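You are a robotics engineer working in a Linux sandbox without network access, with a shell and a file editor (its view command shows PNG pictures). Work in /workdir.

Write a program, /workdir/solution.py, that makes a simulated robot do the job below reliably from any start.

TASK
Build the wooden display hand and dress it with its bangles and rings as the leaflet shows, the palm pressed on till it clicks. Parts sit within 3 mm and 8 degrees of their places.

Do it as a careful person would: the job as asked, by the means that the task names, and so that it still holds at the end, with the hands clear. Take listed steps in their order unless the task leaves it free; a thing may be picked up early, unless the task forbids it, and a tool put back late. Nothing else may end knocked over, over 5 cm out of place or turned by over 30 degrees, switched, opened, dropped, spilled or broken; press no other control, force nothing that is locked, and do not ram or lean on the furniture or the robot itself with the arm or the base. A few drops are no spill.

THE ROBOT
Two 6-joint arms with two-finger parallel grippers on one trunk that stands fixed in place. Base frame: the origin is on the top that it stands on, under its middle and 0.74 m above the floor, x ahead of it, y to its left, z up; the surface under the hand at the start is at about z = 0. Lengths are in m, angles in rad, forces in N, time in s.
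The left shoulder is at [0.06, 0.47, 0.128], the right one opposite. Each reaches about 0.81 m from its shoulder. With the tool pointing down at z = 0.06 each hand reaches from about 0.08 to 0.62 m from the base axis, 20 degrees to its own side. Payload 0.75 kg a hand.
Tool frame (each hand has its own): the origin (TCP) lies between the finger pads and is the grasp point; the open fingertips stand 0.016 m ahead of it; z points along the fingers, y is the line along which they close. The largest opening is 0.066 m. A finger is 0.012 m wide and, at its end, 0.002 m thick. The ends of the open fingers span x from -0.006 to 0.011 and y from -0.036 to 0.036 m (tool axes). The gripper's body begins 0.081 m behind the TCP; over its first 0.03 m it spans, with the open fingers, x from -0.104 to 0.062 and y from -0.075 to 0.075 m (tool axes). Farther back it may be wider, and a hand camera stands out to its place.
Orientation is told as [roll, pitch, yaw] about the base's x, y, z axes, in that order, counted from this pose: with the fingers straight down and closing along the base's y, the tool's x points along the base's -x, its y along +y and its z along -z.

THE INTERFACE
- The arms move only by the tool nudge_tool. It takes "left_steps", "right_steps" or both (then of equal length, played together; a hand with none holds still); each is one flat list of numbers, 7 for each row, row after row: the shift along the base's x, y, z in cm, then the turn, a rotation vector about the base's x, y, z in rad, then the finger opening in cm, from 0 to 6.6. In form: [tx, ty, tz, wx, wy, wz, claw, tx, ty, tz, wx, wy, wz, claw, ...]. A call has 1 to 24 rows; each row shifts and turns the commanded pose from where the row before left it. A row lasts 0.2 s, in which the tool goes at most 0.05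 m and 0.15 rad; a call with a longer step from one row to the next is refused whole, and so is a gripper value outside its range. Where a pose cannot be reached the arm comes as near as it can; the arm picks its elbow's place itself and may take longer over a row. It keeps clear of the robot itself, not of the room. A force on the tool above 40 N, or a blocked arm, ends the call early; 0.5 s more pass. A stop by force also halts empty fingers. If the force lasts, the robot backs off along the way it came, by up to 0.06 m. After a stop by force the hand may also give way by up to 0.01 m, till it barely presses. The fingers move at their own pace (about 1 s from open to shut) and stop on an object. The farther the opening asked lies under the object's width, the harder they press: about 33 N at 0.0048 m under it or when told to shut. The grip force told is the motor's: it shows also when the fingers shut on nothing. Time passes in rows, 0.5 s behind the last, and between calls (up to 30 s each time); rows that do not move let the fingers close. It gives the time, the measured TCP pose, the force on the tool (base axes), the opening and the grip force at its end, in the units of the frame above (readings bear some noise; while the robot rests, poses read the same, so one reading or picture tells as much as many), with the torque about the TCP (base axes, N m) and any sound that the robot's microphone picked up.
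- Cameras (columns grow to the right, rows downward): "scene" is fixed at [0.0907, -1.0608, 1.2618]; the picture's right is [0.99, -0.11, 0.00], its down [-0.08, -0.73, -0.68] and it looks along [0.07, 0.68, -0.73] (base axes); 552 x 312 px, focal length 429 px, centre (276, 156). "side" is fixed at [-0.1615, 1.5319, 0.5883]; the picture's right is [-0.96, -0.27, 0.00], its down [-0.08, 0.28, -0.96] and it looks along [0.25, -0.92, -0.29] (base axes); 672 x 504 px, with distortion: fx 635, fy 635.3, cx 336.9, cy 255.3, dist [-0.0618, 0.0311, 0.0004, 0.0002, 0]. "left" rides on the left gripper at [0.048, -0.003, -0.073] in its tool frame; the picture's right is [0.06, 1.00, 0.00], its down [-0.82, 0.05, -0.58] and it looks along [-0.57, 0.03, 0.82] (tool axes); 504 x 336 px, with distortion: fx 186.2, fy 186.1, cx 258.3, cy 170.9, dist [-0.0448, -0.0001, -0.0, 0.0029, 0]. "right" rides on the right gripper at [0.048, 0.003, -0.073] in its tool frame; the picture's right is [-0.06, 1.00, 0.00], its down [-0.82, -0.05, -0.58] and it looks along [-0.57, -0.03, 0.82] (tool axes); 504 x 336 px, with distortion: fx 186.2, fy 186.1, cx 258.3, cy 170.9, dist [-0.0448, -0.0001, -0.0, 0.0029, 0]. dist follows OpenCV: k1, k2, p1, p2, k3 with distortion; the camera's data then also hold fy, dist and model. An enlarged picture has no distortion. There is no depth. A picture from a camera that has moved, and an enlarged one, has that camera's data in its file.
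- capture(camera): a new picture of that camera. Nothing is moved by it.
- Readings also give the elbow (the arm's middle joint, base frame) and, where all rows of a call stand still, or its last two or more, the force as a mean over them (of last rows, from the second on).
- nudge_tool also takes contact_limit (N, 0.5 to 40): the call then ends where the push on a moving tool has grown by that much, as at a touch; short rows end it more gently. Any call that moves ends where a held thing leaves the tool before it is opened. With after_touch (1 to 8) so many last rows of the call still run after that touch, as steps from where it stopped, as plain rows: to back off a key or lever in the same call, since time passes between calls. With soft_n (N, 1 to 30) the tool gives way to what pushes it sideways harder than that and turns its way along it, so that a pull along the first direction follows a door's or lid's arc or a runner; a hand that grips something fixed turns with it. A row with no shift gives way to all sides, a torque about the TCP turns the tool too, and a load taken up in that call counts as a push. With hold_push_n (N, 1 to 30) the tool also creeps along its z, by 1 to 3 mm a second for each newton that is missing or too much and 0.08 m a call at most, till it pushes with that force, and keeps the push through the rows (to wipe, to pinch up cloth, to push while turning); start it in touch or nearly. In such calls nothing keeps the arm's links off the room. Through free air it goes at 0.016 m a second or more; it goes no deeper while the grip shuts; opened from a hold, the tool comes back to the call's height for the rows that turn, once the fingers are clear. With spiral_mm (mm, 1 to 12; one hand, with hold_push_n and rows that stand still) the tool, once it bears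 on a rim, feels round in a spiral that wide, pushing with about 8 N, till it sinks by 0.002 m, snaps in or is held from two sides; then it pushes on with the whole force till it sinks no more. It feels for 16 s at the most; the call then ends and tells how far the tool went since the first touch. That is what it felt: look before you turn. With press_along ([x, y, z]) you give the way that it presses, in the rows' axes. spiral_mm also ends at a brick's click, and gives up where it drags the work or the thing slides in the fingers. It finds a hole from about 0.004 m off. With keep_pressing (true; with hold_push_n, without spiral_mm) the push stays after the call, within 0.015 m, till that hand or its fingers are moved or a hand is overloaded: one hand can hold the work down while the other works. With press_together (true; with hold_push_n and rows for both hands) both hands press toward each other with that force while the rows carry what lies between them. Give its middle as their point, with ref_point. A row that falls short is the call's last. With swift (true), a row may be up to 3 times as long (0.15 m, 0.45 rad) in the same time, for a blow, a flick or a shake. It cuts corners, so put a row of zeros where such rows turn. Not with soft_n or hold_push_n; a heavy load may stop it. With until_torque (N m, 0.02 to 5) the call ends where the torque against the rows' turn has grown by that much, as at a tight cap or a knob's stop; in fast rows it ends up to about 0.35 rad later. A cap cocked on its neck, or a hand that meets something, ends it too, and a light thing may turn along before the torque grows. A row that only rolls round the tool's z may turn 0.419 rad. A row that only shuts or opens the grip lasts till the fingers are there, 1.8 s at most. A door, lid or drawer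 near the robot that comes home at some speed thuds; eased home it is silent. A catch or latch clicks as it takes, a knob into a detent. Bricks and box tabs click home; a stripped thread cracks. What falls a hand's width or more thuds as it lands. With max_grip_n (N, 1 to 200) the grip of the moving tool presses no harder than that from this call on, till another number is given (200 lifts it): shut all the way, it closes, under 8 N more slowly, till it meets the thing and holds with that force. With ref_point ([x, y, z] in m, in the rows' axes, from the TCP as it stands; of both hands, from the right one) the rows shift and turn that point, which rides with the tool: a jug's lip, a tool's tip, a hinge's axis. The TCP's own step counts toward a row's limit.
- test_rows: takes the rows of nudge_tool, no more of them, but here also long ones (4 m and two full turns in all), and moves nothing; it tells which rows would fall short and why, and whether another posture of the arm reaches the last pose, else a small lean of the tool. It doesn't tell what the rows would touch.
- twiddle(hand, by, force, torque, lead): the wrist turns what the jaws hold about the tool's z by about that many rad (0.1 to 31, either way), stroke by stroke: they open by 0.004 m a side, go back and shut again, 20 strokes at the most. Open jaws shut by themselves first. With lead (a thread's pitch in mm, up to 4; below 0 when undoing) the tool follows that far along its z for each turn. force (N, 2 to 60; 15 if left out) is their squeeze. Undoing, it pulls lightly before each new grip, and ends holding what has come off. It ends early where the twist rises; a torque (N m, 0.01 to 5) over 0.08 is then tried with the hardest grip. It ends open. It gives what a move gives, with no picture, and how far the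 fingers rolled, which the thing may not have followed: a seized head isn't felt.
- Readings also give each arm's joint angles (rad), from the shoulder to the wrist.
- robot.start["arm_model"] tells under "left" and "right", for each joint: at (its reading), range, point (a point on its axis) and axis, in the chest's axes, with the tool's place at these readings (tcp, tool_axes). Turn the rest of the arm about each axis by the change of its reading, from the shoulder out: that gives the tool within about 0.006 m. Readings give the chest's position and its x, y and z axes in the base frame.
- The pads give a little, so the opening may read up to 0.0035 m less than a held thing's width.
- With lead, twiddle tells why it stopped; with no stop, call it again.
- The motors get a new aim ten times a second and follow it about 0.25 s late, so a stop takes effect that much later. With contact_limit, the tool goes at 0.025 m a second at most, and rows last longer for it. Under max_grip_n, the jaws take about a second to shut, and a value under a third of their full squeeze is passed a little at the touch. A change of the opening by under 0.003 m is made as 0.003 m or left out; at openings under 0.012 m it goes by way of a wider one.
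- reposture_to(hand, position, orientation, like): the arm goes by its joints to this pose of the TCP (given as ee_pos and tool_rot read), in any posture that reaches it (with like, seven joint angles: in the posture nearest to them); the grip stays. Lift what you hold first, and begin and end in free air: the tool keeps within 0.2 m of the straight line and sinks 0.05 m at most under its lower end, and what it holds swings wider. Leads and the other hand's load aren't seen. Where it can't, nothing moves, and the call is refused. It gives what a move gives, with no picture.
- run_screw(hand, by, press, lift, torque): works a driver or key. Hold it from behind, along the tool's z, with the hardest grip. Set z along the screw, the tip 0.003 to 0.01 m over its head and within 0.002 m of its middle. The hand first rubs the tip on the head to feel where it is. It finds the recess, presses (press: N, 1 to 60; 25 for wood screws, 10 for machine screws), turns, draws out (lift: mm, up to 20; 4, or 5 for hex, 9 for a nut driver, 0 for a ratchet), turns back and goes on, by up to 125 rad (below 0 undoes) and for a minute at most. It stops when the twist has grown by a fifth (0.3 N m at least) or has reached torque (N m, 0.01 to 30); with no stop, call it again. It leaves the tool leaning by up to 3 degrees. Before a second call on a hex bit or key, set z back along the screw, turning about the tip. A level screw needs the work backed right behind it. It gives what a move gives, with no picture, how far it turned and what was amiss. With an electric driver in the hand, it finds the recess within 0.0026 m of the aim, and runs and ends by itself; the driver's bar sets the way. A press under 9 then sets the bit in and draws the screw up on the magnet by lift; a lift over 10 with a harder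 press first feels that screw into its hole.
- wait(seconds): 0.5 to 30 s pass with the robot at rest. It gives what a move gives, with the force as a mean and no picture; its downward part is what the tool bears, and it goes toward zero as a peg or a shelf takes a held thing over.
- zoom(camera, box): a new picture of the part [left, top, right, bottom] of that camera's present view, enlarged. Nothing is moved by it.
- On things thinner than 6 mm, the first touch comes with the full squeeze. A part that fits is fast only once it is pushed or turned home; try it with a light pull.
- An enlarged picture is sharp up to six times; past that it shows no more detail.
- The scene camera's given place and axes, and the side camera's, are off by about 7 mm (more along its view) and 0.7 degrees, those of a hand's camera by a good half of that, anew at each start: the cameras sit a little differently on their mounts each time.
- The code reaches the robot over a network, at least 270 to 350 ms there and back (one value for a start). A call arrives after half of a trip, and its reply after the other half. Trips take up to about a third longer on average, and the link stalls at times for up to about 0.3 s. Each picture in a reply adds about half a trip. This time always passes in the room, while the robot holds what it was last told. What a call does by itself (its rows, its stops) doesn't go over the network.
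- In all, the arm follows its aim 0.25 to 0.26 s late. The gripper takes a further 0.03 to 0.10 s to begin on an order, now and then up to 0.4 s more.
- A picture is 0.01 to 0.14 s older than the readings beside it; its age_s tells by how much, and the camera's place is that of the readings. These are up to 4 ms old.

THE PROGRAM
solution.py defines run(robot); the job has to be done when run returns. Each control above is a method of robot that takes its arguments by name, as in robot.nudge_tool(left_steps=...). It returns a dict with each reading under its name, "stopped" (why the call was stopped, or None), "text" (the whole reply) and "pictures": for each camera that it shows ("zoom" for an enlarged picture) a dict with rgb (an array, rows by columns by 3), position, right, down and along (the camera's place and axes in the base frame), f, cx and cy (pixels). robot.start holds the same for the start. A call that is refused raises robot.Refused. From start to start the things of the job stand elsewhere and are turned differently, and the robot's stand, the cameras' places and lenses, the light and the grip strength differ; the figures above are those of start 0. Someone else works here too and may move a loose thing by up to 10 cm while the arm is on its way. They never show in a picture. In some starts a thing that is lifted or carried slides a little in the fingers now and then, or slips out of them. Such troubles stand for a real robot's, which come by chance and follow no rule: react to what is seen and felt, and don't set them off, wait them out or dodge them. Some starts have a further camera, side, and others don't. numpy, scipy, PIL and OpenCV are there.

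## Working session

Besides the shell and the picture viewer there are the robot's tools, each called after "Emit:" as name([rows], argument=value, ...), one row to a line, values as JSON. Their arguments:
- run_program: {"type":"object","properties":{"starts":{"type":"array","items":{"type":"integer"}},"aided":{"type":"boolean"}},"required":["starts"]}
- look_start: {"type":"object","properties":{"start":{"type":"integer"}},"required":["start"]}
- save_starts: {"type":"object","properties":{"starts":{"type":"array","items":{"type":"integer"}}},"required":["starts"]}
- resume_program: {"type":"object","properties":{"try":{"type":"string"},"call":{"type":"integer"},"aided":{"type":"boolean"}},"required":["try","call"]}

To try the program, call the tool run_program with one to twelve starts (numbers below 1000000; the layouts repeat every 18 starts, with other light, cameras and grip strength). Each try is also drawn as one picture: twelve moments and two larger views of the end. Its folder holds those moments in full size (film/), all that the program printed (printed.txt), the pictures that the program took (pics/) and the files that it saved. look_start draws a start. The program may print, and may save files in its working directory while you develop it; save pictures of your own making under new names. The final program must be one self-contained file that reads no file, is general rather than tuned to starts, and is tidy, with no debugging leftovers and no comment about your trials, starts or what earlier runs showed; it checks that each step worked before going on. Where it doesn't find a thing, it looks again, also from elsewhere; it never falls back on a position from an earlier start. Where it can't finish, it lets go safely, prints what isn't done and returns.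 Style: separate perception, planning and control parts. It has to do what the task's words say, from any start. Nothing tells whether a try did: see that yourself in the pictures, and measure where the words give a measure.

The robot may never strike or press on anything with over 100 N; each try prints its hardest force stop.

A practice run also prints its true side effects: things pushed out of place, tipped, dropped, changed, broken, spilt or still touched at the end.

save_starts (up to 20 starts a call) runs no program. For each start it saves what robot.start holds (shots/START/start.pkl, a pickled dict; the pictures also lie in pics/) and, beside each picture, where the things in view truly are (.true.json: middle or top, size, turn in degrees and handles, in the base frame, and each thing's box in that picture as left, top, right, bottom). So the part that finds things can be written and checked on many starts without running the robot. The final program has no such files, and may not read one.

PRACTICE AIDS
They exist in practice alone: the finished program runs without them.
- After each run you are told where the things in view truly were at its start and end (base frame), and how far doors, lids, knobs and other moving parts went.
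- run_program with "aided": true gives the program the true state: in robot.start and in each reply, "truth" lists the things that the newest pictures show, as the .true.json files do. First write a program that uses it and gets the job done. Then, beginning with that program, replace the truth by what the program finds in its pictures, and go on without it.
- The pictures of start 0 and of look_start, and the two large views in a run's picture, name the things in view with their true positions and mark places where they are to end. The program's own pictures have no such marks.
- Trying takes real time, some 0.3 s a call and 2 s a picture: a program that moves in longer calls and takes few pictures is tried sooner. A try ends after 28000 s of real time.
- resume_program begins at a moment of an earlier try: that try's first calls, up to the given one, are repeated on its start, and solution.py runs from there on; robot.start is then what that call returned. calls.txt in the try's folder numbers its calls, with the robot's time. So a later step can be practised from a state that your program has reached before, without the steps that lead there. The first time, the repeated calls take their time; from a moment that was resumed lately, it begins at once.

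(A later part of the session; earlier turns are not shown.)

```bash
cd /workdir && cat src/90_job.py src/80_work.py
```

```text
# ======================================================================================
# Control: the job
# ======================================================================================


class Job:
    """The leaflet's steps in their order, each one checked and, if need be, done again."""

    def __init__(self, robot):
        self.arms = {}
        for side in ("left", "right"):
            self.arms[side] = Arm(robot, side, self.arms)
        self.troubles = (Trouble, robot.Refused)
        self.belief = Belief(self.arms)
        self.hands, self.eyes = Hands(self.arms, self.belief), Eyes(robot, self.arms, self.belief)
        self.scout = Scout(self.hands, self.eyes)
        self.work = Work(self.scout)
        self.done, self.pushes, self.clicked = [], dict.fromkeys(SEATS, 0), False
        for side in self.arms:
            self.eyes.find_jaws(Picture(robot.start["pictures"][side], side + " camera"), side)

    def run(self):
        for side in self.arms:
            self.hands.shift(side, UP * 0.05, 0.03)
            self.hands.park(side)
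        self.scout.survey()
        self.stand_foot()
        for name in SEATS:
            self.mount(name)
        self.review()

    def stand_foot(self):
        """Slide and turn the foot to where the arms reach all of the seats."""
        planner, plan = FootPlanner(self.belief), None
        self.scout.make_sure_of("foot")
        for _ in range(6):
            rating, goal = plan = plan or planner.place()
            if planner.rehearse(levelled(self.belief.pose("foot"))) >= rating or not (stroke := planner.stroke(goal)):
                return
            try:
                self.work.slide(*stroke)
            except self.troubles as trouble:
                print(f"Moving the foot: {trouble}.")
                plan = None
            self.hands.withdraw(stroke[0])
            self.scout.settle_doubts()
            self.scout.make_sure_of("foot")

    def home(self, name):
        """Whether a part is down on its seat. Each push that it has had makes up for a little doubt."""
        (_, _, height), lean = seat_offset(self.belief, name)
        pushes = self.pushes[name]
        if self.belief.parents[name] != SEATS[name].bearer:
            return False
        if name == "palm":
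            return height < 5 * MM and (self.clicked or pushes > 3)
        return height < (1.6 + 0.7 * pushes) * MM and lean < (5 + 2 * pushes) * DEG

    def mount(self, name):
        unsure, tries_held = False, 0
        for _ in range(12):
            try:
                if unsure:
                    self.recover(name)
                if self.home(name):
                    break
                tries_held = tries_held + 1 if self.belief.root(name) else 0
                if tries_held == 2:
                    self.work.lay_down(self.belief.root(name), name)
                else:
                    unsure = not self.advance(name)
            except self.troubles as trouble:
                print(f"Fitting the {name}: {trouble}.")
                unsure = True
        else:
            raise Trouble(f"the {name} could not be fitted")
        self.done.append(name)

    def advance(self, name):
        """Do what a part needs next. Returns whether it is then seen on its bearer."""
        belief, work, watchers = self.belief, self.work, []
        clicks = sum(arm.clicks for arm in self.arms.values())
        try:
            if belief.parents[name] == SEATS[name].bearer and name in PRESS_POINTS:
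                work.press(name, PRESS_POINTS[name], 33 if name == "palm" else 12)
            else:
                side = belief.root(name) or self.fetch(name)
                work.fit(side, name)
                watchers.append(other_side(side))
        finally:
            self.clicked |= name == "palm" and sum(arm.clicks for arm in self.arms.values()) > clicks
        seen = self.scout.on_bearer(name, watchers)
        self.pushes[name] += seen
        return seen

    def fetch(self, name):
        """Take a part with the hand that serves best, and return that side."""
        choice = self.work.planner.fetching(name)[1]
        if not choice and name == "palm":
            self.stand_foot()
            choice = self.work.planner.fetching(name)[1]
        if not choice:
            raise Trouble(f"no hand can both take and seat the {name}")
        side, grasp, hold = choice
        self.work.take(side, name, grasp, hold)
        return side

    def recover(self, name):
        """Bring the hands clear and find out where a part has got to."""
        belief, scout = self.belief, self.scout
        dropped = side = belief.root(name)
        if side:
            self.arms[side].grip(0)
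            if self.arms[side].holds():
                if not self.work.entered(name):
                    self.hands.shift(side, UP * 0.03, 0.005, free=False)
                belief.loosen(name, spread(2, 3), TIP)
                return
            belief.hang(name, None, spread(0, 0))
            self.arms[side].grip(0.03)
        for side in self.arms:
            self.hands.withdraw(side)
        scout.settle_doubts()
        last = belief.middle(name)
        if self.work.aside(name) < 0.03 and scout.on_bearer(name):
            return
        if dropped:
            belief.put(name, *self.work.origins[name], spread(1, 1))
        for stand in belief.bearers(name)[:1]:
            scout.make_sure_of(stand)
        if not scout.still_there(name):
            scout.finder.miss(name)
            scout.search(last * (1, 1, 0))

    def review(self):
        """Look the finished hand over, and fit again what has come out of place."""
        for side in self.arms:
            self.hands.park(side)
        doubtful = list(self.done)
        for side in self.scout.views(self.belief.middle("palm"), 0.35, 3, 0.09):
            doubtful = [name for name in doubtful if not (self.eyes.look(side, name) and self.home(name))]
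            if not doubtful:
                return
        for name in doubtful:
            if not (self.scout.on_bearer(name) and self.home(name)):
                self.done.remove(name)
                self.recover(name)
                self.mount(name)

    def leave(self):
        """Lay down what is still held and bring the hands clear."""
        for side in sorted(self.arms, key=lambda side: not self.belief.resting_on(side)):
            try:
                for name in self.belief.resting_on(side):
                    self.work.lay_down(side, name)
                self.hands.withdraw(side)
                self.hands.park(side)
            except self.troubles as trouble:
                print(f"Clearing the {side} hand: {trouble}.")


def run(robot):
    job = Job(robot)
    try:
        job.run()
    except job.troubles as trouble:
        print(f"Stopping: {trouble}.")
    job.leave()
    left = [name for name in SEATS if name not in job.done]
    print("Not done: " + ", ".join(left) + "." if left else "The display hand is built and dressed.")
# ======================================================================================
# Control: the steps of the work
# ======================================================================================

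PAYLOAD = 7.0
SWAY = 0.012


class Work:
    """Takes parts and seats them, one hand working and the other one watching."""

    def __init__(self, scout):
        self.scout, self.hands, self.eyes = scout, scout.hands, scout.eyes
        self.arms, self.belief = scout.arms, scout.belief
        self.planner, self.origins = Planner(self.belief), {}

    def grasp(self, side, name, grasp, hold):
        belief, arm = self.belief, self.arms[side]

        def at(back):
            return belief.pose(name) @ hold @ pose(-UP * back)

        def look(margin, drift):
            belief.loosen([*belief.bearers(name), name][0], spread((drift, drift, 0.1), (0, 0, drift / 3)))
            if not self.eyes.look(side, name, margin):
                raise Trouble(f"the {name} is not where it was")

        arm.claw = max(grasp.opening, 0.045)
        self.planner.failed.append(at(0))
        self.hands.reach(side, [at(0) @ grasp.back, at(0)])
        self.scout.glance(side)
        look(0.02, 3)
        arm.claw = grasp.opening
        self.hands.line(side, at(0) @ grasp.back @ pose(UP * 0.031))
        look(0.012, 0.5)
        axis = belief.pose(side)[:3, 2]
        self.hands.settle(side, at(0) @ grasp.back @ pose(UP * 0.039), TIP, axis, 0.8 * MM, 3 * MM)
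        self.hands.line(side, at(0), 0.004, free=False)
        if name != "palm":
            self.hands.settle(side, at(0), TIP, axis, MM, MM, 4)
        arm.grip(0, max_grip_n=grasp.squeeze)
        if not -0.004 < arm.opening - grasp.width < 0.002:
            arm.grip(grasp.opening)
            raise Trouble(f"the jaws did not close on the {name}")
        self.planner.failed.pop()

    def let_go(self, side, by=0.008, back=STAND_OFF):
        self.arms[side].grip(self.arms[side].opening + by)
        self.hands.line(side, self.belief.pose(side) @ back, 0.008)

    def slide(self, side, grasp, start, goal):
        """Walk the foot by its rod. It is too heavy to lift, and it turns only while it slides to and fro."""
        belief, arm = self.belief, self.arms[side]
        self.grasp(side, "foot", grasp, grasp.pose)
        hold, step = inverse(start) @ belief.pose(side), step_between(start, goal)
        paces, done, force = int(max(norm(step[:3]) / 0.02, norm(step[3:]) / 0.2)) + 1, 0, 4.0
        try:
            for beat in range(2 * paces + 2):
                keeping_up = arm.opening < grasp.width + 0.002
                done += keeping_up
                sway = pose((0, SWAY * (-1) ** beat * (done <= paces), 0))
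                force = self.hands.drag(side, stepped(start, step * min(done / paces, 1)) @ sway @ hold, PAYLOAD, force)
                if done > paces or arm.opening < grasp.width - 0.001:
                    break
        finally:
            arm.bear(np.zeros(3))
            belief.put("foot", None, levelled(belief.pose(side) @ inverse(hold)), spread((6, 6, 0.3), (0.2, 0.2, 5)))
            self.let_go(side, 0.03, grasp.back)

    def take(self, side, name, grasp, hold):
        self.grasp(side, name, grasp, hold)
        self.origins[name] = self.belief.parents[name], self.belief.locals[name]
        self.belief.hang(name, side, spread(1.2, 2.5), TIP)
        if self.entered(name):
            return
        self.hands.shift(side, UP * 0.024, 0.004, rest=0, free=False)
        self.hands.shift(side, UP * 0.035)
        self.feel(side, name)
        self.eyes.look(side, name)

    def feel(self, side, name):
        if not self.arms[side].holds():
            raise Trouble(f"the {name} has slipped out of the jaws")

    def lay_down(self, side, name):
        """Lay a held part on a free spot of the table."""
        if self.entered(name):
            self.hands.shift(side, self.seat_axis(name) * (SEATS[name].entry + HOVER - self.height(name)), 0.004, free=False)
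        goal = self.planner.laying(side, name)
        if goal is None:
            raise Trouble(f"there is no room to lay the {name} down")
        self.hands.reach(side, [shifted(goal, UP * 0.05), goal])
        self.hands.line(side, goal, 0.004, free=False)
        self.belief.hang(name, None, spread((4, 4, 2), 4))
        self.let_go(side)

    def seat_axis(self, name):
        return (self.belief.pose(SEATS[name].bearer) @ SEATS[name].pose)[:3, 2]

    def height(self, name):
        return seat_offset(self.belief, name)[0][2]

    def aside(self, name):
        return norm(seat_offset(self.belief, name)[0][:2])

    def entered(self, name):
        return -0.005 < self.height(name) < SEATS[name].entry - 0.0025 and self.aside(name) < (0.01 if name in BANGLES else 0.005)

    def sight(self, side, name):
        """Look at a held part and its bearer with both cameras; if need be, allow for a slip of either."""
        belief, seat = self.belief, SEATS[name]
        self.feel(side, name)
        belief.loosen(name, spread(0.5, 0.7), TIP)
        for slip in (2, 5, 0):
            mouth = apply(belief.pose(seat.bearer) @ seat.lifted(seat.entry), seat.nose)
            points = np.vstack([apply(belief.pose(name), KIT[name].skin), mouth, mouth - UP * 0.02])
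            part = stand = False
            for camera in (other_side(side), side):
                picture = self.eyes.picture(camera, points, 0.015)
                stand |= self.eyes.follow_stand(picture, seat.stand)
                part |= self.eyes.confirm(picture, name)
            if part and (stand or self.entered(name)):
                return
            if part:
                belief.loosen("foot", spread((slip, slip, 0.2), (0.1, 0.1, slip)))
            else:
                belief.loosen(name, spread(slip, 1.5 * slip), TIP)
        raise Trouble(f"the {seat.bearer if part else name} could not be made out")

    def fit(self, side, name):
        """Carry a held part to its bearer, thread it on, lower it and let go."""
        belief, seat, hands = self.belief, SEATS[name], self.hands
        if self.entered(name):
            turn = pose((0, 0, 0), rz(heading((inverse(seat.pose) @ belief.between(seat.bearer, name))[:3, 0])))
        elif (turn := self.planner.seating(side, name, belief.between(name, side), self.arms[side].opening, 0.0)[1]) is None:
            raise Trouble(f"the {name} cannot be seated as it is held")

        def at(height):
            return belief.pose(seat.bearer) @ seat.lifted(height) @ turn @ belief.between(name, side)

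        mouth = belief.pose(seat.bearer) @ seat.lifted(seat.entry) @ pose(seat.nose)
        poses = [at(seat.entry + HOVER), at(seat.release), at(seat.release) @ STAND_OFF]
        if not self.entered(name):
            hands.reach(side, poses)
        self.scout.watch(side, mouth[:3, 3], mouth[:3, 2], poses)
        belief.loosen(name, spread(1.5, 2), TIP)
        self.sight(side, name)
        self.thread(side, name, at, mouth[:3, :3])
        self.lower(side, name, at)
        belief.hang(name, seat.bearer, spread(1.5, 2))
        self.let_go(side)

    def thread(self, side, name, at, axes):
        """Dip the part's leading end onto its bearer until the cameras show that it has gone on."""
        seat, hands = SEATS[name], self.hands
        for attempt in range(7):
            if self.entered(name):
                return
            hands.line(side, at(seat.entry + 0.007), 0.003 if attempt else 0.006, free=not attempt)
            self.sight(side, name)
            hands.dip(side, at(seat.entry), apply(self.belief.between(side, name), seat.nose), axes[:, 2], 0.004, 0.0055)
            self.sight(side, name)
            if not self.entered(name) and self.aside(name) < 0.0023:
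                hands.wiggle(side, axes)
                self.sight(side, name)
        if not self.entered(name):
            raise Trouble(f"the {name} did not go on")

    def lower(self, side, name, at):
        release, stalls = SEATS[name].release, 0
        while (height := self.height(name)) > release + 0.001 and stalls < 2:
            self.hands.line(side, at(height - 0.025 if height > release + 0.03 else release - 0.002), 0.0035, free=False)
            self.sight(side, name)
            stalls += self.height(name) > height - 0.0015

    def press(self, name, point, force):
        """Push on a point of a part with the shut fingertips, until it clicks or with this force."""
        belief = self.belief
        if (choice := self.planner.pressing(name, point)) is None:
            raise Trouble(f"no hand can press on the {name}")
        side, hold = choice
        arm, axis = self.arms[side], belief.pose(name)[:3, 2]

        def at(height):
            return belief.pose(name) @ shifted(hold, UP * height)

        arm.claw = 0.04
        self.hands.reach(side, [at(0.04), at(0)])
        self.eyes.look(side, name)
        arm.grip(0, max_grip_n=200)
        self.hands.line(side, at(0.006), 0.006)
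        self.hands.settle(side, at(0.005), TIP, axis, MM, 2.5 * MM)
        start, clicks = arm.aim, arm.clicks
        for depth in np.arange(0.012, 0.012 + force / 700, 0.005):
            stopped = arm.send([shifted(start, -axis * d) for d in (depth - 0.0025, depth)])
            if arm.clicks > clicks or stopped or arm.force @ axis > force + 4:
                break
        arm.send([stepped(arm.aim, step_between(arm.aim, start) * share) for share in np.linspace(0.2, 1, 5)])
        self.hands.line(side, at(0.045), 0.008)
        arm.claw = OPEN
```

```bash
cd /workdir && cat src/10_geometry.py src/20_kinematics.py src/30_shapes.py src/35_kit.py
```

```text
from copy import copy
from itertools import chain

import cv2
import numpy as np
from scipy.optimize import linear_sum_assignment
from scipy.spatial import ConvexHull
from scipy.spatial.distance import cdist
from scipy.spatial.transform import Rotation

# ======================================================================================
# Geometry
# ======================================================================================

MM = 1e-3
DEG = np.pi / 180
UP = np.array([0.0, 0.0, 1.0])


def unit(v):
    v = np.asarray(v, float)
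    return v / np.maximum(np.linalg.norm(v, axis=-1, keepdims=True), 1e-12)


def norm(v):
    return np.linalg.norm(v, axis=-1)


def wrap(angle):
    return (angle + np.pi) % (2 * np.pi) - np.pi


def heading(v):
    return np.arctan2(v[1], v[0])


def angle_between(a, b):
    return np.arccos(np.clip(unit(a) @ unit(b), -1, 1))


def rot(vector):
    """Rotation matrix of a rotation vector."""
    return cv2.Rodrigues(np.asarray(vector, float))[0]


def rotvec(matrix):
    return Rotation.from_matrix(matrix[:3, :3]).as_rotvec()


def rx(a):
    return rot([a, 0, 0])


def ry(a):
    return rot([0, a, 0])


def rz(a):
    return rot([0, 0, a])


def swing(a, b):
    """The least rotation that takes direction a to direction b."""
    return rot(unit(np.cross(a, b)) * angle_between(a, b))


def pose(position=(0, 0, 0), rotation=None):
    T = np.eye(4)
    T[:3, 3] = position
    if rotation is not None:
        T[:3, :3] = rotation
    return T


def inverse(T):
    return pose(-T[:3, :3].T @ T[:3, 3], T[:3, :3].T)


def apply(T, points):
    return np.asarray(points, float) @ T[:3, :3].T + T[:3, 3]


def shifted(T, shift):
    return pose(T[:3, 3] + shift, T[:3, :3])


def levelled(T):
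    """The nearest pose that stands upright on the table."""
    return pose(T[:3, 3] * (1, 1, 0), rz(heading(T[:3, 0])))


def twist_pose(twist):
    """Pose of a six-vector: shift, then rotation vector."""
    return pose(twist[:3], rot(twist[3:]))


def pose_twist(T):
    return np.r_[T[:3, 3], rotvec(T)]


def step_between(A, B):
    """Shift and turn, in base axes, that lead from pose A to pose B."""
    return np.r_[B[:3, 3] - A[:3, 3], rotvec(B[:3, :3] @ A[:3, :3].T)]


def stepped(T, step):
    return pose(T[:3, 3] + step[:3], rot(step[3:]) @ T[:3, :3])


def tool_axes(azimuth, tilt, roll=0.0):
    """Tool that points toward azimuth, raised by tilt from straight down."""
    return rz(azimuth) @ ry(np.pi - tilt) @ rz(roll)


# ======================================================================================
# Kinematics
# ======================================================================================


class Kinematics:
    """One arm: waist, shoulder, elbow, forearm roll, wrist bend, tool roll."""

    def __init__(self, model, chest):
        used = [0, 1, 3, 4, 5, 6]
        points = np.array(model["point"])[used]
        mirror = np.sign(model["axis"][0][2])
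        self.used = used
        self.sign = np.array([mirror, 1, 1, mirror, 1, mirror])
        self.shoulder = points[1] + chest
        upper = points[2] - points[1]
        at = np.array(model["at"])[used] * self.sign
        self.upper = norm(upper)
        self.fore = norm(points[4] - points[2])
        self.hand = norm(np.array(model["tcp"]) - points[4])
        self.crank = np.arctan2(upper @ rz(at[0])[:, 0], upper[2]) - at[1]
        self.low, self.high = np.array(model["range"])[used].T + np.array([[0.06], [-0.06]])
        self.low[2] = self.crank + 0.25
        self.low[4] = 0.2

    def chain(self, q):
        """Tool pose, a point on each joint's axis, and the axes."""
        waist = rz(q[0])
        elbow = self.shoulder + waist @ ry(q[1] + self.crank)[:, 2] * self.upper
        forearm = waist @ ry(q[1] + q[2]) @ rz(q[3])
        wrist = elbow + forearm[:, 2] * self.fore
        tool = forearm @ ry(q[4]) @ rz(q[5])
        points = np.array([self.shoulder, self.shoulder, elbow, wrist, wrist, wrist])
        axes = np.array([UP, waist[:, 1], waist[:, 1], forearm[:, 2], forearm[:, 1], tool[:, 2]])
        return pose(wrist + tool[:, 2] * self.hand, tool), points, axes

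    def forward(self, q):
        return self.chain(q)[0]

    def jacobian(self, q):
        T, points, axes = self.chain(q)
        return np.hstack([np.cross(axes, T[:3, 3] - points), axes]).T

    def burden(self, q, pull=(0, 0, 0)):
        """About the torque on each joint from the arm's weight and from the force that the hand pulls with."""
        T, points, axes = self.chain(q)
        forces = ((8 * UP, points[1:3].mean(0), 2), (7.5 * UP, points[2:4].mean(0), 4),
                  (6.5 * UP, points[3] + T[:3, 2] * 0.075, 6), (pull, T[:3, 3], 6))
        return sum((np.cross(force, at - points) * axes).sum(1) * (np.arange(6) < n) for force, at, n in forces)

    def solve(self, T):
        """Joint angles for a tool pose, whatever the joints' ranges."""
        reach = T[:3, 3] - T[:3, 2] * self.hand - self.shoulder
        a, b, d = self.upper, self.fore, norm(reach)
        bend = np.arccos(np.clip((d * d - a * a - b * b) / (2 * a * b), -1, 1))
        lean = np.arctan2(norm(reach[:2]), reach[2]) - np.arctan2(b * np.sin(bend), a + b * np.cos(bend))
        waist = heading(reach)
        W = (rz(waist) @ ry(lean + bend)).T @ T[:3, :3]
        return np.array([waist, lean - self.crank, bend + self.crank, np.arctan2(W[1, 2], W[0, 2]),
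                         np.arccos(np.clip(W[2, 2], -1, 1)), np.arctan2(W[2, 1], -W[2, 0])])

    def margin(self, q):
        """How far the joints are inside their ranges, and the wrist is from the waist's axis."""
        out = self.upper * np.sin(q[1] + self.crank) + self.fore * np.sin(q[1] + q[2])
        return min((q - self.low).min(), (self.high - q).min(), 8 * (out - 0.085))


# ======================================================================================
# Shapes of the kit and of the jaws, in mm
# ======================================================================================


def oval(half_x, half_y, z, sides=32, x=0.0):
    """Level ring: two half circles of radius half_y, joined by straight sides."""
    a = (np.arange(sides) + 0.5) * 2 * np.pi / sides
    r = half_y * (1 + (np.pi / sides) ** 2 / 6)
    return np.c_[x + r * np.cos(a) + (half_x - half_y) * np.sign(np.cos(a)), r * np.sin(a), np.full(sides, z)]


def lathe(profile, sides=24):
    return np.array([oval(r, r, z, sides) for r, z in profile])


def bar(sections):
    return np.array([[(x, y, z), (-x, y, z), (-x, -y, z), (x, -y, z)] for x, y, z in sections], float)


def block(half_x, half_y, low, high):
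    return bar([(0, 0, low), (half_x, half_y, low), (half_x, half_y, high), (0, 0, high)])


class Shape:
    """A solid made of lofts; each loft is a stack of rings, from the underside outward and up."""

    def __init__(self, *lofts):
        quads, normals, ends, sides = [], [], [], []
        for rings in lofts:
            a = rings * MM
            b = np.roll(a, -1, 1)
            quad = np.stack([a[:-1], b[:-1], b[1:], a[1:]], 2)
            normal = unit(np.cross(quad[:, :, 2] - quad[:, :, 0], quad[:, :, 3] - quad[:, :, 1]))
            quads.append(quad.reshape(-1, 4, 3))
            normals.append(normal.reshape(-1, 3))
            for p, q, m, n in ((a[1:-1], b[1:-1], normal[1:], normal[:-1]),
                               (a[1:], a[:-1], normal, np.roll(normal, 1, 1))):
                ends.append(np.stack([p, q], 2).reshape(-1, 2, 3))
                sides.append(np.stack([m, n], 2).reshape(-1, 2, 3))
        self.quads, self.normals = np.vstack(quads), np.vstack(normals)
        ends, sides = np.vstack(ends), np.vstack(sides)
        along = ends[:, 1] - ends[:, 0]
        convex = (np.cross(sides[:, 0], sides[:, 1]) * along).sum(1) > 1e-7
        self.ends, self.sides = ends[convex], sides[convex]
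        self.sharp = (self.sides[:, 0] * self.sides[:, 1]).sum(1) < 0.55
        self.corners = np.unique(self.quads.reshape(-1, 3).round(6), axis=0)
        self.middle = (self.corners.min(0) + self.corners.max(0)) / 2
        self.radius = norm(self.corners - self.middle).max()

    def edges(self, eye, spacing):
        """Points on the silhouette and on sharp edges, their directions, and which are silhouette."""
        facing = (self.sides * (eye - self.ends.mean(1))[:, None]).sum(2) > 0
        rim = facing[:, 0] != facing[:, 1]
        use = rim | (self.sharp & facing[:, 0])
        ends, rim = np.where(facing[use, :1, None], self.ends[use], self.ends[use, ::-1]), rim[use]
        length = norm(unit(ends[:, 1] - eye) - unit(ends[:, 0] - eye))
        total = np.cumsum(length)
        marks = np.arange(spacing / 2, length.sum(), spacing)
        k = np.searchsorted(total, marks)
        along = ends[k, 1] - ends[k, 0]
        return ends[k, 1] - along * ((total[k] - marks) / length[k])[:, None], unit(along), rim[k]

    def depth(self, placed, rays):
        """Depth at which rays (x/z, y/z) meet the shape, whose pose in the camera is given."""
        quads, normals = apply(placed, self.quads), self.normals @ placed[:3, :3].T
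        offset = (quads.mean(1) * normals).sum(1)
        front = (offset < 0) & (quads[:, :, 2].min(1) > MM)
        flat = (quads[front, :, :2] / quads[front, :, 2:]).astype(np.float32)
        low, high = flat.min(1), flat.max(1)
        x, y = rays.astype(np.float32).T[:, :, None]
        i, j = np.nonzero((x >= low[:, 0]) & (x <= high[:, 0]) & (y >= low[:, 1]) & (y <= high[:, 1]))
        a = flat[j] - rays[i, None]
        b = np.roll(a, -1, 1)
        inside = (a[..., 0] * b[..., 1] - a[..., 1] * b[..., 0] <= 1e-12).all(1)
        i, j = i[inside], np.nonzero(front)[0][j[inside]]
        depth = np.full(len(rays), np.inf)
        np.minimum.at(depth, i, np.abs(offset[j] / ((normals[j, :2] * rays[i]).sum(1) + normals[j, 2] - 1e-12)))
        return depth


PEG = 13
FOOT_TOP, ROD_TOP, WRIST_TOP, BANGLE_TOP, RING_TOP = 20, 120, 75.4, 15, 9
SOCKETS = {"thumb": pose((-63.7, 0, 60.8), ry(-24.5 * DEG)), "index": pose((-34.5, 0, 89)),
           "middle": pose((-11.5, 0, 92)), "third": pose((11.5, 0, 89)), "little": pose((34.5, 0, 86))}
DIGITS = {"thumb": (10, 50, [0.5]), "index": (7.9, 66, [0.41, 0.7]), "middle": (7.9, 80, [0.41, 0.7]),
          "third": (7.9, 66, [0.41, 0.7]), "little": (7, 50, [0.41, 0.7])}


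def digit_shape(radius, length, joints):
    """A finger with its origin where the peg meets the body."""
    profile = [(0, -PEG), (3, -PEG), (4, 1 - PEG), (4, 0), (radius, 0)]
    for joint in joints:
        r, z = radius * (1 - 0.07 * joint), joint * length
        profile += [(r, z - 0.035 * length), (0.86 * r, z - 0.015 * length), (0.86 * r, z + 0.015 * length),
                    (r - 0.1, z + 0.035 * length)]
    profile += [(radius * r, length - radius * z) for r, z in
                ((0.91, 1.1), (0.83, 0.68), (0.65, 0.3), (0.35, 0), (0, 0))]
    return Shape(lathe(profile, 16))


def palm_shape():
    body = np.array([oval(*s) for s in ((0, 0, 0), (20.8, 18.8, 0), (35.7, 16, 26), (45, 13, 50), (46.5, 12, 72),
                                        (0, 0, 72))])
    slot = bar([(0, 0, 3), (6.5, 3, 3), (6.5, 3, -0.05), (7.5, 4, -0.05)])
    neck = apply(SOCKETS["thumb"], lathe([(11.8, -15.5), (0, -15.5)], 32))
    ball = np.array([oval(0, 0, 8, x=-15), oval(13.4, 13.4, 8, x=-15), oval(20.2, 13, 31.6, x=-36), *neck])
    knuckles = []
    for name, T in SOCKETS.items():
        r, low = (11.8, -15.5) if name == "thumb" else (11, 72 - T[2, 3])
        knuckles.append(apply(T, lathe([(r, low), (r, -0.8), (r - 0.8, 0), (4.4, 0), (4.4, -14), (0, -14)])))
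    return Shape(body, slot, ball, *knuckles)


FOOT = Shape(lathe([(0, 0), (66, 0), (66, FOOT_TOP - 1), (65, FOOT_TOP), (0, FOOT_TOP)], 64),
             bar([(6, 2.5, FOOT_TOP), (6, 2.5, ROD_TOP - 4.5), (4.5, 1, ROD_TOP), (0, 0, ROD_TOP)]),
             bar([(25.5, 8.3, 20.6), (25.5, 8.3, 20.9), (0, 0, 20.9)]) + (0, -50.2, 0))
WRIST = Shape(lathe([(7, 1), (7, 0), (28.5, 0), (28.5, 40), (27.5, 50), (25.5, 60), (21, WRIST_TOP),
                     (7, WRIST_TOP), (7, 1)], 40))
BANGLE = Shape(lathe([(30.2, 1), (30.2, 0), (33.6, 0), (34.5, 4), (34.5, 11), (33.6, BANGLE_TOP),
                      (30.2, BANGLE_TOP), (30.2, 1)], 48))
RING = Shape(lathe([(8.9, 1), (8.9, 0), (11.3, 0), (11.3, RING_TOP), (8.9, RING_TOP), (8.9, 1)]))
PALM = palm_shape()
BOARD_HOLES = [(x, 33.5, 22) for x in (-86, -43, 0, 43, 86)]
BOARD_POSTS = [(x, -25.5, 18) for x in (-70, 0, 70)]
BOARD = Shape(block(110, 52.5, 0, 5), block(110, 19, 5, 22)[1:] + (0, 33.5, 0),
              *[lathe([(10.5, -13), (10.5, 0), (7.5, 0), (7.5, 6), (0, 6)]) + p for p in BOARD_POSTS])
LEAFLET_FACE = pose((0, -95, 0), rx(-27 * DEG))
LEAFLET = Shape(apply(LEAFLET_FACE, block(210, 1, 0, 297)))
CASE = Shape(block(80, 55, 35, 70))
DIGIT_SHAPES = {name: digit_shape(*size) for name, size in DIGITS.items()}
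JAW_TIP, JAW_X = 16, 4.1
TIP = np.array([JAW_X, 0, JAW_TIP]) * MM


def jaw_section(back):
    """Least and greatest x, inner face and thickness of a jaw, this far behind its tip."""
    return (max(JAW_X - 5.2 - 0.4 * back, -28), JAW_X + 5.2 + 0.195 * back + max(back - 52, 0) * 0.4,
            0.1 * back - 0.1, min(1.3 + 0.37 * back, 19))


def jaws_shape(opening, backs):
    lofts = []
    for side in (1, -1):
        rings = []
        for back in backs:
            low, high, inner, thick = jaw_section(back)
            middle = ((low + high) / 2, side * (opening / MM / 2 + inner + thick / 2), 0)
            rings.append(bar([((high - low) / 2, thick / 2, JAW_TIP - back)])[0] + middle)
        lofts.append(np.array(rings + [np.tile(rings[-1].mean(0), (4, 1))]))
    return Shape(*lofts)


GRIPPER_BODY = Shape(block(22, 76, -100, -76), block(32, 28, -220, -100) - (10, 0, 0),
                     block(38, 26, -138, -95) - (78, 0, 0), block(20, 12, -96, -74) + (40, 0, 0))


class Solid:
    """A block with rounded upright edges, or its wall alone, for telling what the arms would touch."""

    def __init__(self, half_x, half_y, low, high, corner=0.0, wall=None, at=np.eye(4)):
        self.local = pose(apply(at, (0, 0, (low + high) / 2)) * MM, at[:3, :3])
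        self.sizes = np.array([half_x - corner, half_y - corner, (high - low) / 2, corner, wall or 1e4]) * MM


def drum(radius, low, high, wall=None, at=np.eye(4)):
    return Solid(radius, radius, low, high, radius, wall, at)


class Part:
    """Girth (mm) is the radius of the largest circle inside its outline as it lies on the table."""

    def __init__(self, shape, material, girth, solids):
        self.shape, self.material, self.girth, self.solids = shape, material, girth * MM, solids
        hull = shape.corners[ConvexHull(shape.corners).vertices]
        self.skin = hull[np.unique((hull / 0.009).round(), axis=0, return_index=True)[1]]


SCENERY = ("leaflet", "case")
BANGLES = ("red bangle", "white bangle", "green bangle")
FINGERS = ("index", "middle", "third", "little")
RINGS = (("gold ring", "index", 0), ("silver ring", "third", 0), ("blue ring", "third", 1))
KIT = {"foot": Part(FOOT, "iron", 62, [drum(66, 0, FOOT_TOP), Solid(6, 2.5, 0, ROD_TOP)]),
       "wrist": Part(WRIST, "wood", 28, [drum(28.5, 0, 58), drum(23, 0, WRIST_TOP)]),
       "palm": Part(PALM, "wood", 38, [Solid(33, 18, 0, 26, 18), Solid(46, 14, 26, 72, 14),
                                       Solid(20, 13, 20, 48, 13, at=pose((-45, 0, 0))),
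                                       *[drum(11.5, -20, 0, at=T) for T in SOCKETS.values()]]),
       "board": Part(BOARD, "wood", 46, [Solid(110, 52.5, 0, 5), Solid(110, 19, 0, 22, at=pose((0, 33.5, 0))),
                                         *[drum(10.5, -18, 0, at=pose(p)) for p in BOARD_POSTS]]),
       "leaflet": Part(LEAFLET, "card", 140, [Solid(210, 3, 0, 297, at=LEAFLET_FACE), Solid(210, 97, 0, 4),
                                               Solid(130, 45, 0, 190, at=pose((0, 50, 0)))]),
       "case": Part(CASE, "card", 55, [Solid(84, 60, 0, 70)]),
       **{name: Part(BANGLE, "resin", 34, [drum(34.5, 0, BANGLE_TOP, 4.3)]) for name in BANGLES},
       **{name: Part(RING, "metal", 11, [drum(11.3, 0, RING_TOP)]) for name, _, _ in RINGS},
       **{name: Part(DIGIT_SHAPES[name], "wood", size[0], [drum(size[0], 0, size[1]), drum(4, -PEG, 0)])
          for name, size in DIGITS.items()}}
```

```bash
cd /workdir && cat src/40_pictures.py src/45_table.py src/50_belief.py
```

```text
# ======================================================================================
# Perception: pictures and outlines
# ======================================================================================

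CONTRAST = np.array([[0.33, 0.33, 0.33], [1.1, -1.1, 0], [0.55, 0.55, -1.1]], np.float32)


def disc(radius):
    return cv2.getStructuringElement(cv2.MORPH_ELLIPSE, (2 * radius + 1,) * 2)


def camera_pose(data):
    axes = np.c_[data["right"], data["down"], data["along"]]
    return pose(data["position"], Rotation.from_matrix(axes).as_matrix())


class Picture:
    """A picture without distortion."""

    def __init__(self, data, camera):
        self.camera = camera
        self.f = data["f"]
        self.centre = np.array([data["cx"], data["cy"]]) - 0.5
        self.rgb = np.ascontiguousarray(data["rgb"])
        self.size = np.array(self.rgb.shape[1::-1])
        if "dist" in data:
            lens = [np.array([[self.f, 0, self.centre[0]], [0, fy, self.centre[1]], [0, 0, 1]])
                    for fy in (data["fy"], self.f)]
            self.rgb = cv2.undistort(self.rgb, lens[0], np.array(data["dist"], float), None, lens[1])
        self.tones = cv2.GaussianBlur(self.rgb.astype(np.float32), (0, 0), 0.7) @ CONTRAST.T
        self._ridges = None

    def project(self, points):
        return points[..., :2] / np.maximum(points[..., 2:], MM) * self.f + self.centre

    def rays(self, pixels):
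        return (np.asarray(pixels) - self.centre) / self.f

    def holds(self, pixels, border=3):
        return ((pixels >= border) & (pixels <= self.size - 1 - border)).all(-1)

    def silhouette(self, shape, placed):
        mask = np.zeros(self.size[::-1], np.uint8)
        quads = apply(placed, shape.quads)
        for quad in self.project(quads[(quads[..., 2] > 0.005).all(1)]):
            cv2.fillConvexPoly(mask, np.round(quad).astype(np.int32), 1)
        return mask

    def surroundings(self, mask):
        return cv2.dilate(mask, disc(12)) > cv2.dilate(mask, disc(4))

    def clutter(self, area):
        """The share of an area that lies on edges."""
        gx, gy = (cv2.Sobel(self.tones[..., 0], -1, a, 1 - a, scale=0.25) for a in (1, 0))
        return np.mean((np.hypot(gx, gy) / (self.tones[..., 0] + 60))[area] > 0.06)

    def across(self, image, pixels, normals, offsets):
        """Image values along short lines through the pixels."""
        grid = (pixels[:, None] + normals[:, None] * np.asarray(offsets)[None, :, None]).astype(np.float32)
        return cv2.remap(image, grid[..., 0], grid[..., 1], cv2.INTER_LINEAR, borderMode=cv2.BORDER_REPLICATE)

    def steps(self, pixels, normals, reach, keep=4):
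        """Offsets and strengths of the strongest colour steps along each normal."""
        offsets = np.arange(-reach - 2, reach + 3.0)
        along = normals[:, ::-1] * (1.2, -1.2)
        tones = sum(self.across(self.tones, pixels + k * along, normals, offsets) for k in (-1, 0, 1)) / 3
        slope = norm(tones[:, 2:] - tones[:, :-2])
        left, mid, right = slope[:, :-2], slope[:, 1:-1], slope[:, 2:]
        strength = np.where((mid > left) & (mid >= right), mid / (tones[:, 2:-2, 0] + 60), 0)
        where = offsets[2:-2] + np.clip((right - left) / np.maximum(4 * mid - 2 * left - 2 * right, 1e-6), -0.5, 0.5)
        best = np.argsort(-strength, 1)[:, :keep]
        return np.take_along_axis(where, best, 1), np.take_along_axis(strength, best, 1)

    def ridges(self):
        """For eight directions, how clearly an edge runs across that direction at each pixel."""
        if self._ridges is None:
            gx, gy = (cv2.Sobel(self.tones, -1, a, 1 - a, scale=0.25) / (self.tones[..., :1] + 60) for a in (1, 0))
            xx, xy, yy = (gx * gx).sum(2), (gx * gy).sum(2), (gy * gy).sum(2)
            power = xx + yy + 1e-9
            clear = np.minimum(np.sqrt(power) / 0.16, 1)
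            self._ridges = []
            for a in np.arange(8, dtype=np.float32) * np.float32(np.pi / 4):
                ridge = clear * np.maximum(((xx - yy) * np.cos(a) + 2 * xy * np.sin(a)) / power, 0) ** 2
                self._ridges.append(cv2.GaussianBlur(ridge, (0, 0), 1.2) - 0.6 * cv2.blur(ridge, (15, 15)))
        return self._ridges

    def match(self, pixels, normals, reach):
        """How well an outline fits at each shift within reach."""
        kinds = np.round(np.arctan2(normals[:, 1], normals[:, 0]) / (np.pi / 8)).astype(int) % 8
        ridges = [np.pad(ridge, reach) for ridge in self.ridges()]
        score = np.zeros((2 * reach + 1,) * 2, np.float32)
        for (x, y), kind in zip(np.round(pixels).astype(int), kinds):
            score += ridges[kind][y:y + 2 * reach + 1, x:x + 2 * reach + 1]
        return score / max(len(pixels), 1)


class Outline:
    """The edges of a shape that a picture should show, given all that may hide them."""

    def __init__(self, picture, shape, placed, others=(), spacing=4.0):
        self.picture = picture
        self.points, self.along, rim = shape.edges(inverse(placed)[:3, 3], spacing / picture.f)
        seen, pixels, normals = self.at(placed)
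        beside = picture.rays(pixels + 0.4 * normals)
        show = shape.depth(placed, beside) > seen[:, 2] - 1.5 * MM
        whole = max(show.sum(), 1)
        show &= picture.holds(pixels) & (seen[:, 2] > 0.02)
        for other, where in others:
            middle = apply(where, other.middle)
            near = show & (norm(np.cross(unit(seen), middle)) < other.radius)
            if near.any():
                show[near] = other.depth(where, beside[near]) > seen[near, 2] - 1.5 * MM
        self.points, self.along, self.rim = self.points[show], self.along[show], rim[show]
        self.share = show.sum() / whole

    def __len__(self):
        return len(self.points)

    def at(self, placed):
        """The points in the camera's frame, their pixels and their outward normals."""
        seen, along = apply(placed, self.points), self.along @ placed[:3, :3].T
        tangent = unit(along[:, :2] * seen[:, 2:] - seen[:, :2] * along[:, 2:])
        return seen, self.picture.project(seen), tangent[:, ::-1] * (-1, 1)

    def slopes(self, placed, seen, normals):
        """Pixels moved along the normals by a twist of the shape in its own frame."""
        g = np.c_[normals, -(normals * seen[:, :2]).sum(1) / seen[:, 2]] * (self.picture.f / seen[:, 2:])
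        g = g @ placed[:3, :3]
        return np.c_[g, np.cross(self.points, g)]


class Fit:
    """A shape laid on a picture's edges, starting from an expected pose and its covariance."""

    def __init__(self, picture, shape, expected, cov, others=()):
        self.picture, self.shape, self.others = picture, shape, others
        self.expected, self.cov = expected, cov + np.eye(6) * 1e-10
        self.twist, self.placed = np.zeros(6), expected
        self.support = self.share = self.surprise = 0.0
        self.score = -np.inf
        self.scale = picture.f / max(apply(expected, shape.middle)[2], 0.03)
        self.spacing = float(np.clip(shape.radius * self.scale / 22, 1.5, 6))
        if self.trace():
            self.descend(self.shift())

    def descend(self, off):
        """Close in on the edges; while that fails, begin again with a longer search."""
        start, reaches = copy(self), (60, 36, 22, 13, 8, 4, 3)
        for first in (8, 13, 22, 60):
            if self.support > 0.93 or first > max(4 * off, 8):
                break
            trial = copy(start)
            if all(trial.refine(reach) for reach in reaches if reach <= first) and trial.judge() > self.score:
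                vars(self).update(vars(trial))

    def trace(self):
        self.outline = Outline(self.picture, self.shape, self.placed, self.others, self.spacing)
        self.share = self.outline.share
        return len(self.outline) >= 12

    def solve(self, slopes, offsets, weights, blur):
        """One Gauss-Newton step. Neighbouring points err alike, and all edges may lie a little wide."""
        weights = weights * min(1, 25 / len(weights)) / (blur ** 2 + (0.12 * MM * self.scale) ** 2)
        weighted = slopes * weights[:, None]
        wide, total = weighted.sum(0), weights.sum() + 1 / 0.35 ** 2
        self.information = weighted.T @ slopes - np.outer(wide, wide) / total
        pull = weighted.T @ offsets - wide * (weights @ offsets) / total
        twist = self.cov @ np.linalg.solve(np.eye(6) + self.information @ self.cov,
                                           pull + self.information @ self.twist)
        self.pull = pull - self.information @ (twist - self.twist)
        self.twist, self.placed = twist, self.expected @ twist_pose(twist)

    def shift(self):
        """Slide the whole outline to where it fits best. Returns how far its points may still be off."""
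        seen, pixels, normals = self.outline.at(self.placed)
        slopes = self.outline.slopes(self.placed, seen, normals)
        sway = np.array([self.outline.slopes(self.placed, seen, np.tile(axis, (len(seen), 1))).mean(0)
                         for axis in np.eye(2)])
        spread = sway @ self.cov @ sway.T + np.eye(2)
        reach = int(min(4 * np.sqrt(spread.diagonal().max()) + 2, 90))
        grid = np.stack(np.meshgrid(*[np.arange(-reach, reach + 1)] * 2), -1)
        left = self.cov - self.cov @ sway.T @ np.linalg.solve(spread, sway @ self.cov)
        off = np.percentile(np.sqrt(np.abs((slopes @ left * slopes).sum(1))), 90)
        score = cv2.GaussianBlur(self.picture.match(pixels, normals, reach), (0, 0), 1 + reach / 40)
        score *= 1 / (1 + 0.04 * (grid @ np.linalg.inv(spread) * grid).sum(-1))
        self.solve(slopes, normals @ grid.reshape(-1, 2)[score.argmax()], np.ones(len(seen)), 3.0)
        return off

    def refine(self, reach):
        if not self.trace():
            return False
        _, start, normals = self.outline.at(self.placed)
        offsets, strength = self.picture.steps(start, normals, reach)
        for width in np.geomspace(reach / 1.5, reach / 3.5, 4):
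            seen, pixels, _ = self.outline.at(self.placed)
            gaps = offsets - ((pixels - start) * normals).sum(1)[:, None]
            odds = np.minimum(strength / 0.15, 1) ** 2 * np.exp(-0.5 * (gaps / width) ** 2)
            self.weights = odds.sum(1) / (odds.sum(1) + 0.12)
            self.solve(self.outline.slopes(self.placed, seen, normals),
                       (odds * gaps).sum(1) / (odds.sum(1) + 1e-12), self.weights, width / 2)
        return True

    def judge(self):
        """Support is the share of the silhouette that lies on edges; surprise is in standard deviations.

        The score is the length of outline, in pixels, that lies on edges, less the length that does not.
        """
        rim, found = self.outline.rim, self.weights > 0.4
        self.score = float((2 * self.weights - 0.9).sum() * self.spacing)
        self.support = float(max(found[rim].mean(), found.mean())) if rim.any() else 0.0
        self.surprise = float(np.sqrt(self.twist @ np.linalg.solve(self.cov, self.twist)))
        return self.score


# ======================================================================================
# Perception: colours on the table
# ======================================================================================

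TABLE_LOW, TABLE_HIGH = np.array([-0.14, -0.62]), np.array([0.72, 0.62])
LOOKS = {"wood": lambda light, red, yellow: (yellow + 0.3 * np.maximum(light, 0) > 0.1) & (abs(red + 0.02) < 0.23),
         "resin": lambda light, red, yellow: ((red > 0.15) | (red < -0.25) & (yellow > 0)
                                              | (light > 0.1) & (light - red - 2 * yellow > 0.3) & (yellow < 0.05)),
         "iron": lambda light, red, yellow: red + yellow + 0.3 * light < -0.2,
         "metal": lambda light, red, yellow: (abs(yellow) > 0.12) | (red + yellow < -0.12) | (light > 0.25),
         "card": lambda light, red, yellow: light > 0.25}


def tints(rgb, table):
    """Lightness, redness and yellowness of colours, compared with the table's."""
    r, g, b = np.moveaxis(np.log((rgb / np.maximum(table, 1) + 0.1) / 1.1), -1, 0)
    return (r + g + b) / 3, r - g, g - b


def tint(picture, mask):
    """The colour of a patch, compared with what lies around it."""
    return tints(picture.rgb[mask > 0].mean(0), np.median(picture.rgb[picture.surroundings(mask)], 0))


class TableView:
    """A wide picture laid on the table top. Pixels are open where they show the top or something unknown."""

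    def __init__(self, picture, camera):
        self.picture, self.eye, self.view = picture, camera[:3, 3], inverse(camera)
        rays = picture.rays(np.stack(np.meshgrid(*map(np.arange, picture.size)), -1))
        self.rays = rays @ camera[:3, :2].T + camera[:3, 2]
        self.depth = self.eye[2] / np.maximum(-self.rays[..., 2], 0.01)
        ground = self.eye[:2] + self.rays[..., :2] * self.depth[..., None]
        self.open = ((ground > TABLE_LOW) & (ground < TABLE_HIGH)).all(-1) & (unit(self.rays)[..., 2] < -0.45)
        self.open &= picture.rgb.any(-1)
        self.smooth = cv2.GaussianBlur(picture.rgb.astype(np.float32), (0, 0), 0.7)

    def cover(self, shape, placed, border):
        """Close the pixels of a shape, whose pose in the camera is given."""
        self.open &= cv2.dilate(self.picture.silhouette(shape, placed), disc(border)) == 0

    def cover_balls(self, balls):
        sights = unit(self.rays).astype(np.float32)
        for *middle, radius in balls - (*self.eye, 0):
            self.open &= sights @ np.float32(middle) < np.sqrt(max(np.dot(middle, middle) - radius ** 2, 0))

    def shows(self, points):
        """Which points lie well inside the open pixels."""
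        pixels = self.picture.project(apply(self.view, points))
        inner = cv2.distanceTransform(np.pad(self.open, 1).astype(np.uint8), cv2.DIST_L2, 5)[1:-1, 1:-1] > 14
        x, y = np.clip(pixels, 0, self.picture.size - 1).astype(int).T
        return inner[y, x]

    def spots(self, part, height):
        """Points at this height where a patch has about the part's colour and girth, the likeliest first."""
        if self.open.sum() < 2000:
            return []
        mask = LOOKS[part.material](*tints(self.smooth, np.median(self.smooth[self.open], 0))) & self.open
        mask = cv2.morphologyEx(mask.astype(np.uint8), cv2.MORPH_CLOSE, disc(1 + int(part.girth / 0.018)))
        for contour in cv2.findContours(mask, cv2.RETR_EXTERNAL, cv2.CHAIN_APPROX_SIMPLE)[0]:
            cv2.fillPoly(mask, [cv2.convexHull(contour) if part.shape in (BANGLE, RING) else contour], 1)
        inside = cv2.distanceTransform(np.pad(mask, 1), cv2.DIST_L2, 5)[1:-1, 1:-1]
        girth = inside * self.depth * (1 - height / self.eye[2]) / self.picture.f / part.girth
        count, labels, _, middles = cv2.connectedComponentsWithStats((girth > 0.55).astype(np.uint8))
        spots = []
        for k in range(1, count):
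            x, y = np.round(middles[k]).astype(int)
            misfit = abs(np.log(girth[labels == k].max()))
            if misfit < 0.5 and self.rays[y, x, 2] < 0:
                spots.append((misfit, self.eye + self.rays[y, x] * (height - self.eye[2]) / self.rays[y, x, 2]))
        return [spot for _, spot in sorted(spots, key=lambda spot: spot[0])[:3]]


# ======================================================================================
# Perception: what is believed about the arms, the cameras and the things
# ======================================================================================


def spread(shift, turn):
    """Standard deviations of a twist, from mm and degrees (one value, or one for each axis)."""
    return np.r_[np.broadcast_to(shift, 3) * MM, np.broadcast_to(turn, 3) * DEG]


def adjoint(T):
    R = T[:3, :3]
    return np.block([[R, np.cross(T[:3, 3], R.T).T], [np.zeros((3, 3)), R]])


class Belief:
    """A Kalman filter over the joints' errors and a tree of poses that hangs on the table and the hands."""

    OFFSET = np.array([1, 1, 1, 3, 3, 2]) * DEG
    GIVE = np.array([0, 2, 3, 15, 15, 0]) * 1e-3
    SLACK = np.array([2, 2.5, 3, 6, 6, 4]) * 1e-3

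    def __init__(self, arms):
        self.arms = arms
        self.cov = np.zeros((0, 0))
        self.spans, self.parents, self.locals = {}, {}, {}
        self.missing = []
        self.errors = {side: np.zeros(18) for side in arms}
        self.joints = {side: arm.joints for side, arm in arms.items()}
        for side in arms:
            self.grow(side, np.r_[self.OFFSET, self.GIVE, self.SLACK])

    def __contains__(self, name):
        """Whether the place of a thing, and of all that it rests on, is known."""
        known = name in self.locals and name not in self.missing
        return known and (self.parents[name] not in KIT or self.parents[name] in self)

    def grow(self, name, deviations):
        n = len(self.cov)
        self.spans[name] = span = slice(n, n + len(deviations))
        self.cov = np.pad(self.cov, (0, len(deviations)))
        self.cov[span, span] = np.diag(deviations ** 2)

    def things(self):
        return [name for name in self.locals if name in KIT and name in self]

    def lacks_parts(self):
        return any(name not in SCENERY for name in self.missing)

    def root(self, name):
        """The hand that a thing hangs on, or None."""
        while name in self.locals:
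            name = self.parents[name]
        return name

    def bearers(self, name):
        """All that a thing rests on or hangs from, the lowest first."""
        parent = self.parents.get(name)
        return [] if parent is None else [*self.bearers(parent), parent]

    def resting_on(self, bearer):
        return [name for name in self.things() if bearer in self.bearers(name)]

    def put(self, name, parent, local, deviations, pivot=None):
        """Believe a pose afresh. The deviations are along the parent's axes."""
        if name not in self.spans:
            self.grow(name, np.zeros(6))
        self.cov[self.spans[name]] = 0
        self.cov[:, self.spans[name]] = 0
        self.parents[name], self.locals[name] = parent, local
        self.loosen(name, deviations, pivot)

    def loosen(self, name, deviations, pivot=None):
        """The thing may have moved this much, turning about a point of its parent."""
        local, span = self.locals[name], self.spans[name]
        A = adjoint(inverse(local) @ pose(local[:3, 3] if pivot is None else pivot))
        self.cov[span, span] += A @ np.diag(deviations ** 2) @ A.T

    def hang(self, name, parent, deviations, pivot=None):
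        self.put(name, parent, self.between(parent, name), deviations, pivot)

    def turn(self, name, angle):
        """Turn a thing about its own axis and keep what is known of its place."""
        change, span = pose((0, 0, 0), rz(angle)), self.spans[name]
        A = adjoint(inverse(change))
        self.locals[name] = self.locals[name] @ change
        self.cov[span] = A @ self.cov[span]
        self.cov[:, span] = self.cov[:, span] @ A.T

    def rename(self, old, new):
        """Deal the same names out anew."""
        for table in (self.spans, self.parents, self.locals):
            table.update(dict(zip(new, [table[name] for name in old])))

    def error_map(self, side, joints):
        """Joint errors are an offset, a bend under the arm's weight and slack that changes with the posture."""
        return np.hstack([np.eye(6), np.diag(self.arms[side].kin.burden(joints)), np.eye(6)])

    def joint_error(self, side, joints):
        return self.error_map(side, joints) @ self.errors[side]

    def true_joints(self, side):
        joints = self.arms[side].joints
        return joints + self.joint_error(side, joints)

    def pose(self, name):
        if name is None:
            return np.eye(4)
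        if name in self.arms:
            return self.arms[name].kin.forward(self.true_joints(name))
        return self.pose(self.parents[name]) @ self.locals[name]

    def between(self, a, b):
        return inverse(self.pose(a)) @ self.pose(b)

    def middle(self, name):
        return apply(self.pose(name), KIT[name].shape.middle)

    def motion(self, name):
        """How each unknown moves a frame, as a twist in the base frame."""
        J = np.zeros((6, len(self.cov)))
        while name in self.locals:
            J[:, self.spans[name]] = adjoint(self.pose(name))
            name = self.parents[name]
        if name is not None:
            _, points, axes = self.arms[name].kin.chain(self.true_joints(name))
            J[:, self.spans[name]] = np.c_[np.cross(points, axes), axes].T @ self.error_map(name, self.arms[name].joints)
        return J

    def relative(self, a, b):
        return adjoint(inverse(self.pose(b))) @ (self.motion(b) - self.motion(a))

    def doubt(self, a, b):
        """Covariance of b's pose as seen from a, in b's frame."""
        J = self.relative(a, b)
        return J @ self.cov @ J.T

    def unsettle(self):
        """Trust less what has been learnt so far."""
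        for side in self.arms:
            self.cov[self.spans[side], self.spans[side]] += np.diag(np.r_[self.OFFSET, self.GIVE, self.SLACK] / 4) ** 2
        for name in self.things():
            if self.parents[name] is None:
                self.loosen(name, spread((3, 3, 0), (0, 0, 1)))

    def age(self):
        """Let the slack change by as much as the arms have moved."""
        for side, arm in self.arms.items():
            moved = np.abs(arm.joints - self.joints[side]).max()
            self.joints[side] = arm.joints
            keep = np.exp(-moved / 0.6)
            span = slice(self.spans[side].stop - 6, self.spans[side].stop)
            self.errors[side] = self.errors[side] * np.r_[np.ones(12), np.full(6, keep)]
            self.cov[span] *= keep
            self.cov[:, span] *= keep
            self.cov[span, span] += np.diag((1 - keep ** 2) * self.SLACK ** 2 + 0.4e-3 ** 2)

    def absorb(self, name, fit):
        """Take in what a fit tells about a thing's pose in a camera."""
        camera, change = fit.picture.camera, np.zeros(len(self.cov))
        errors, locals_ = dict(self.errors), dict(self.locals)
        for _ in range(2):
            J = self.relative(camera, name)
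            gap = pose_twist(inverse(self.between(camera, name)) @ fit.placed) + J @ change
            gain = self.cov @ J.T @ np.linalg.inv(np.eye(6) + fit.information @ J @ self.cov @ J.T)
            change = gain @ (fit.pull + fit.information @ gap)
            self.errors = {k: v + change[self.spans[k]] for k, v in errors.items()}
            self.locals = {k: v @ twist_pose(change[self.spans[k]]) for k, v in locals_.items()}
        self.cov = self.cov - gain @ fit.information @ J @ self.cov
        self.cov = (self.cov + self.cov.T) / 2
```

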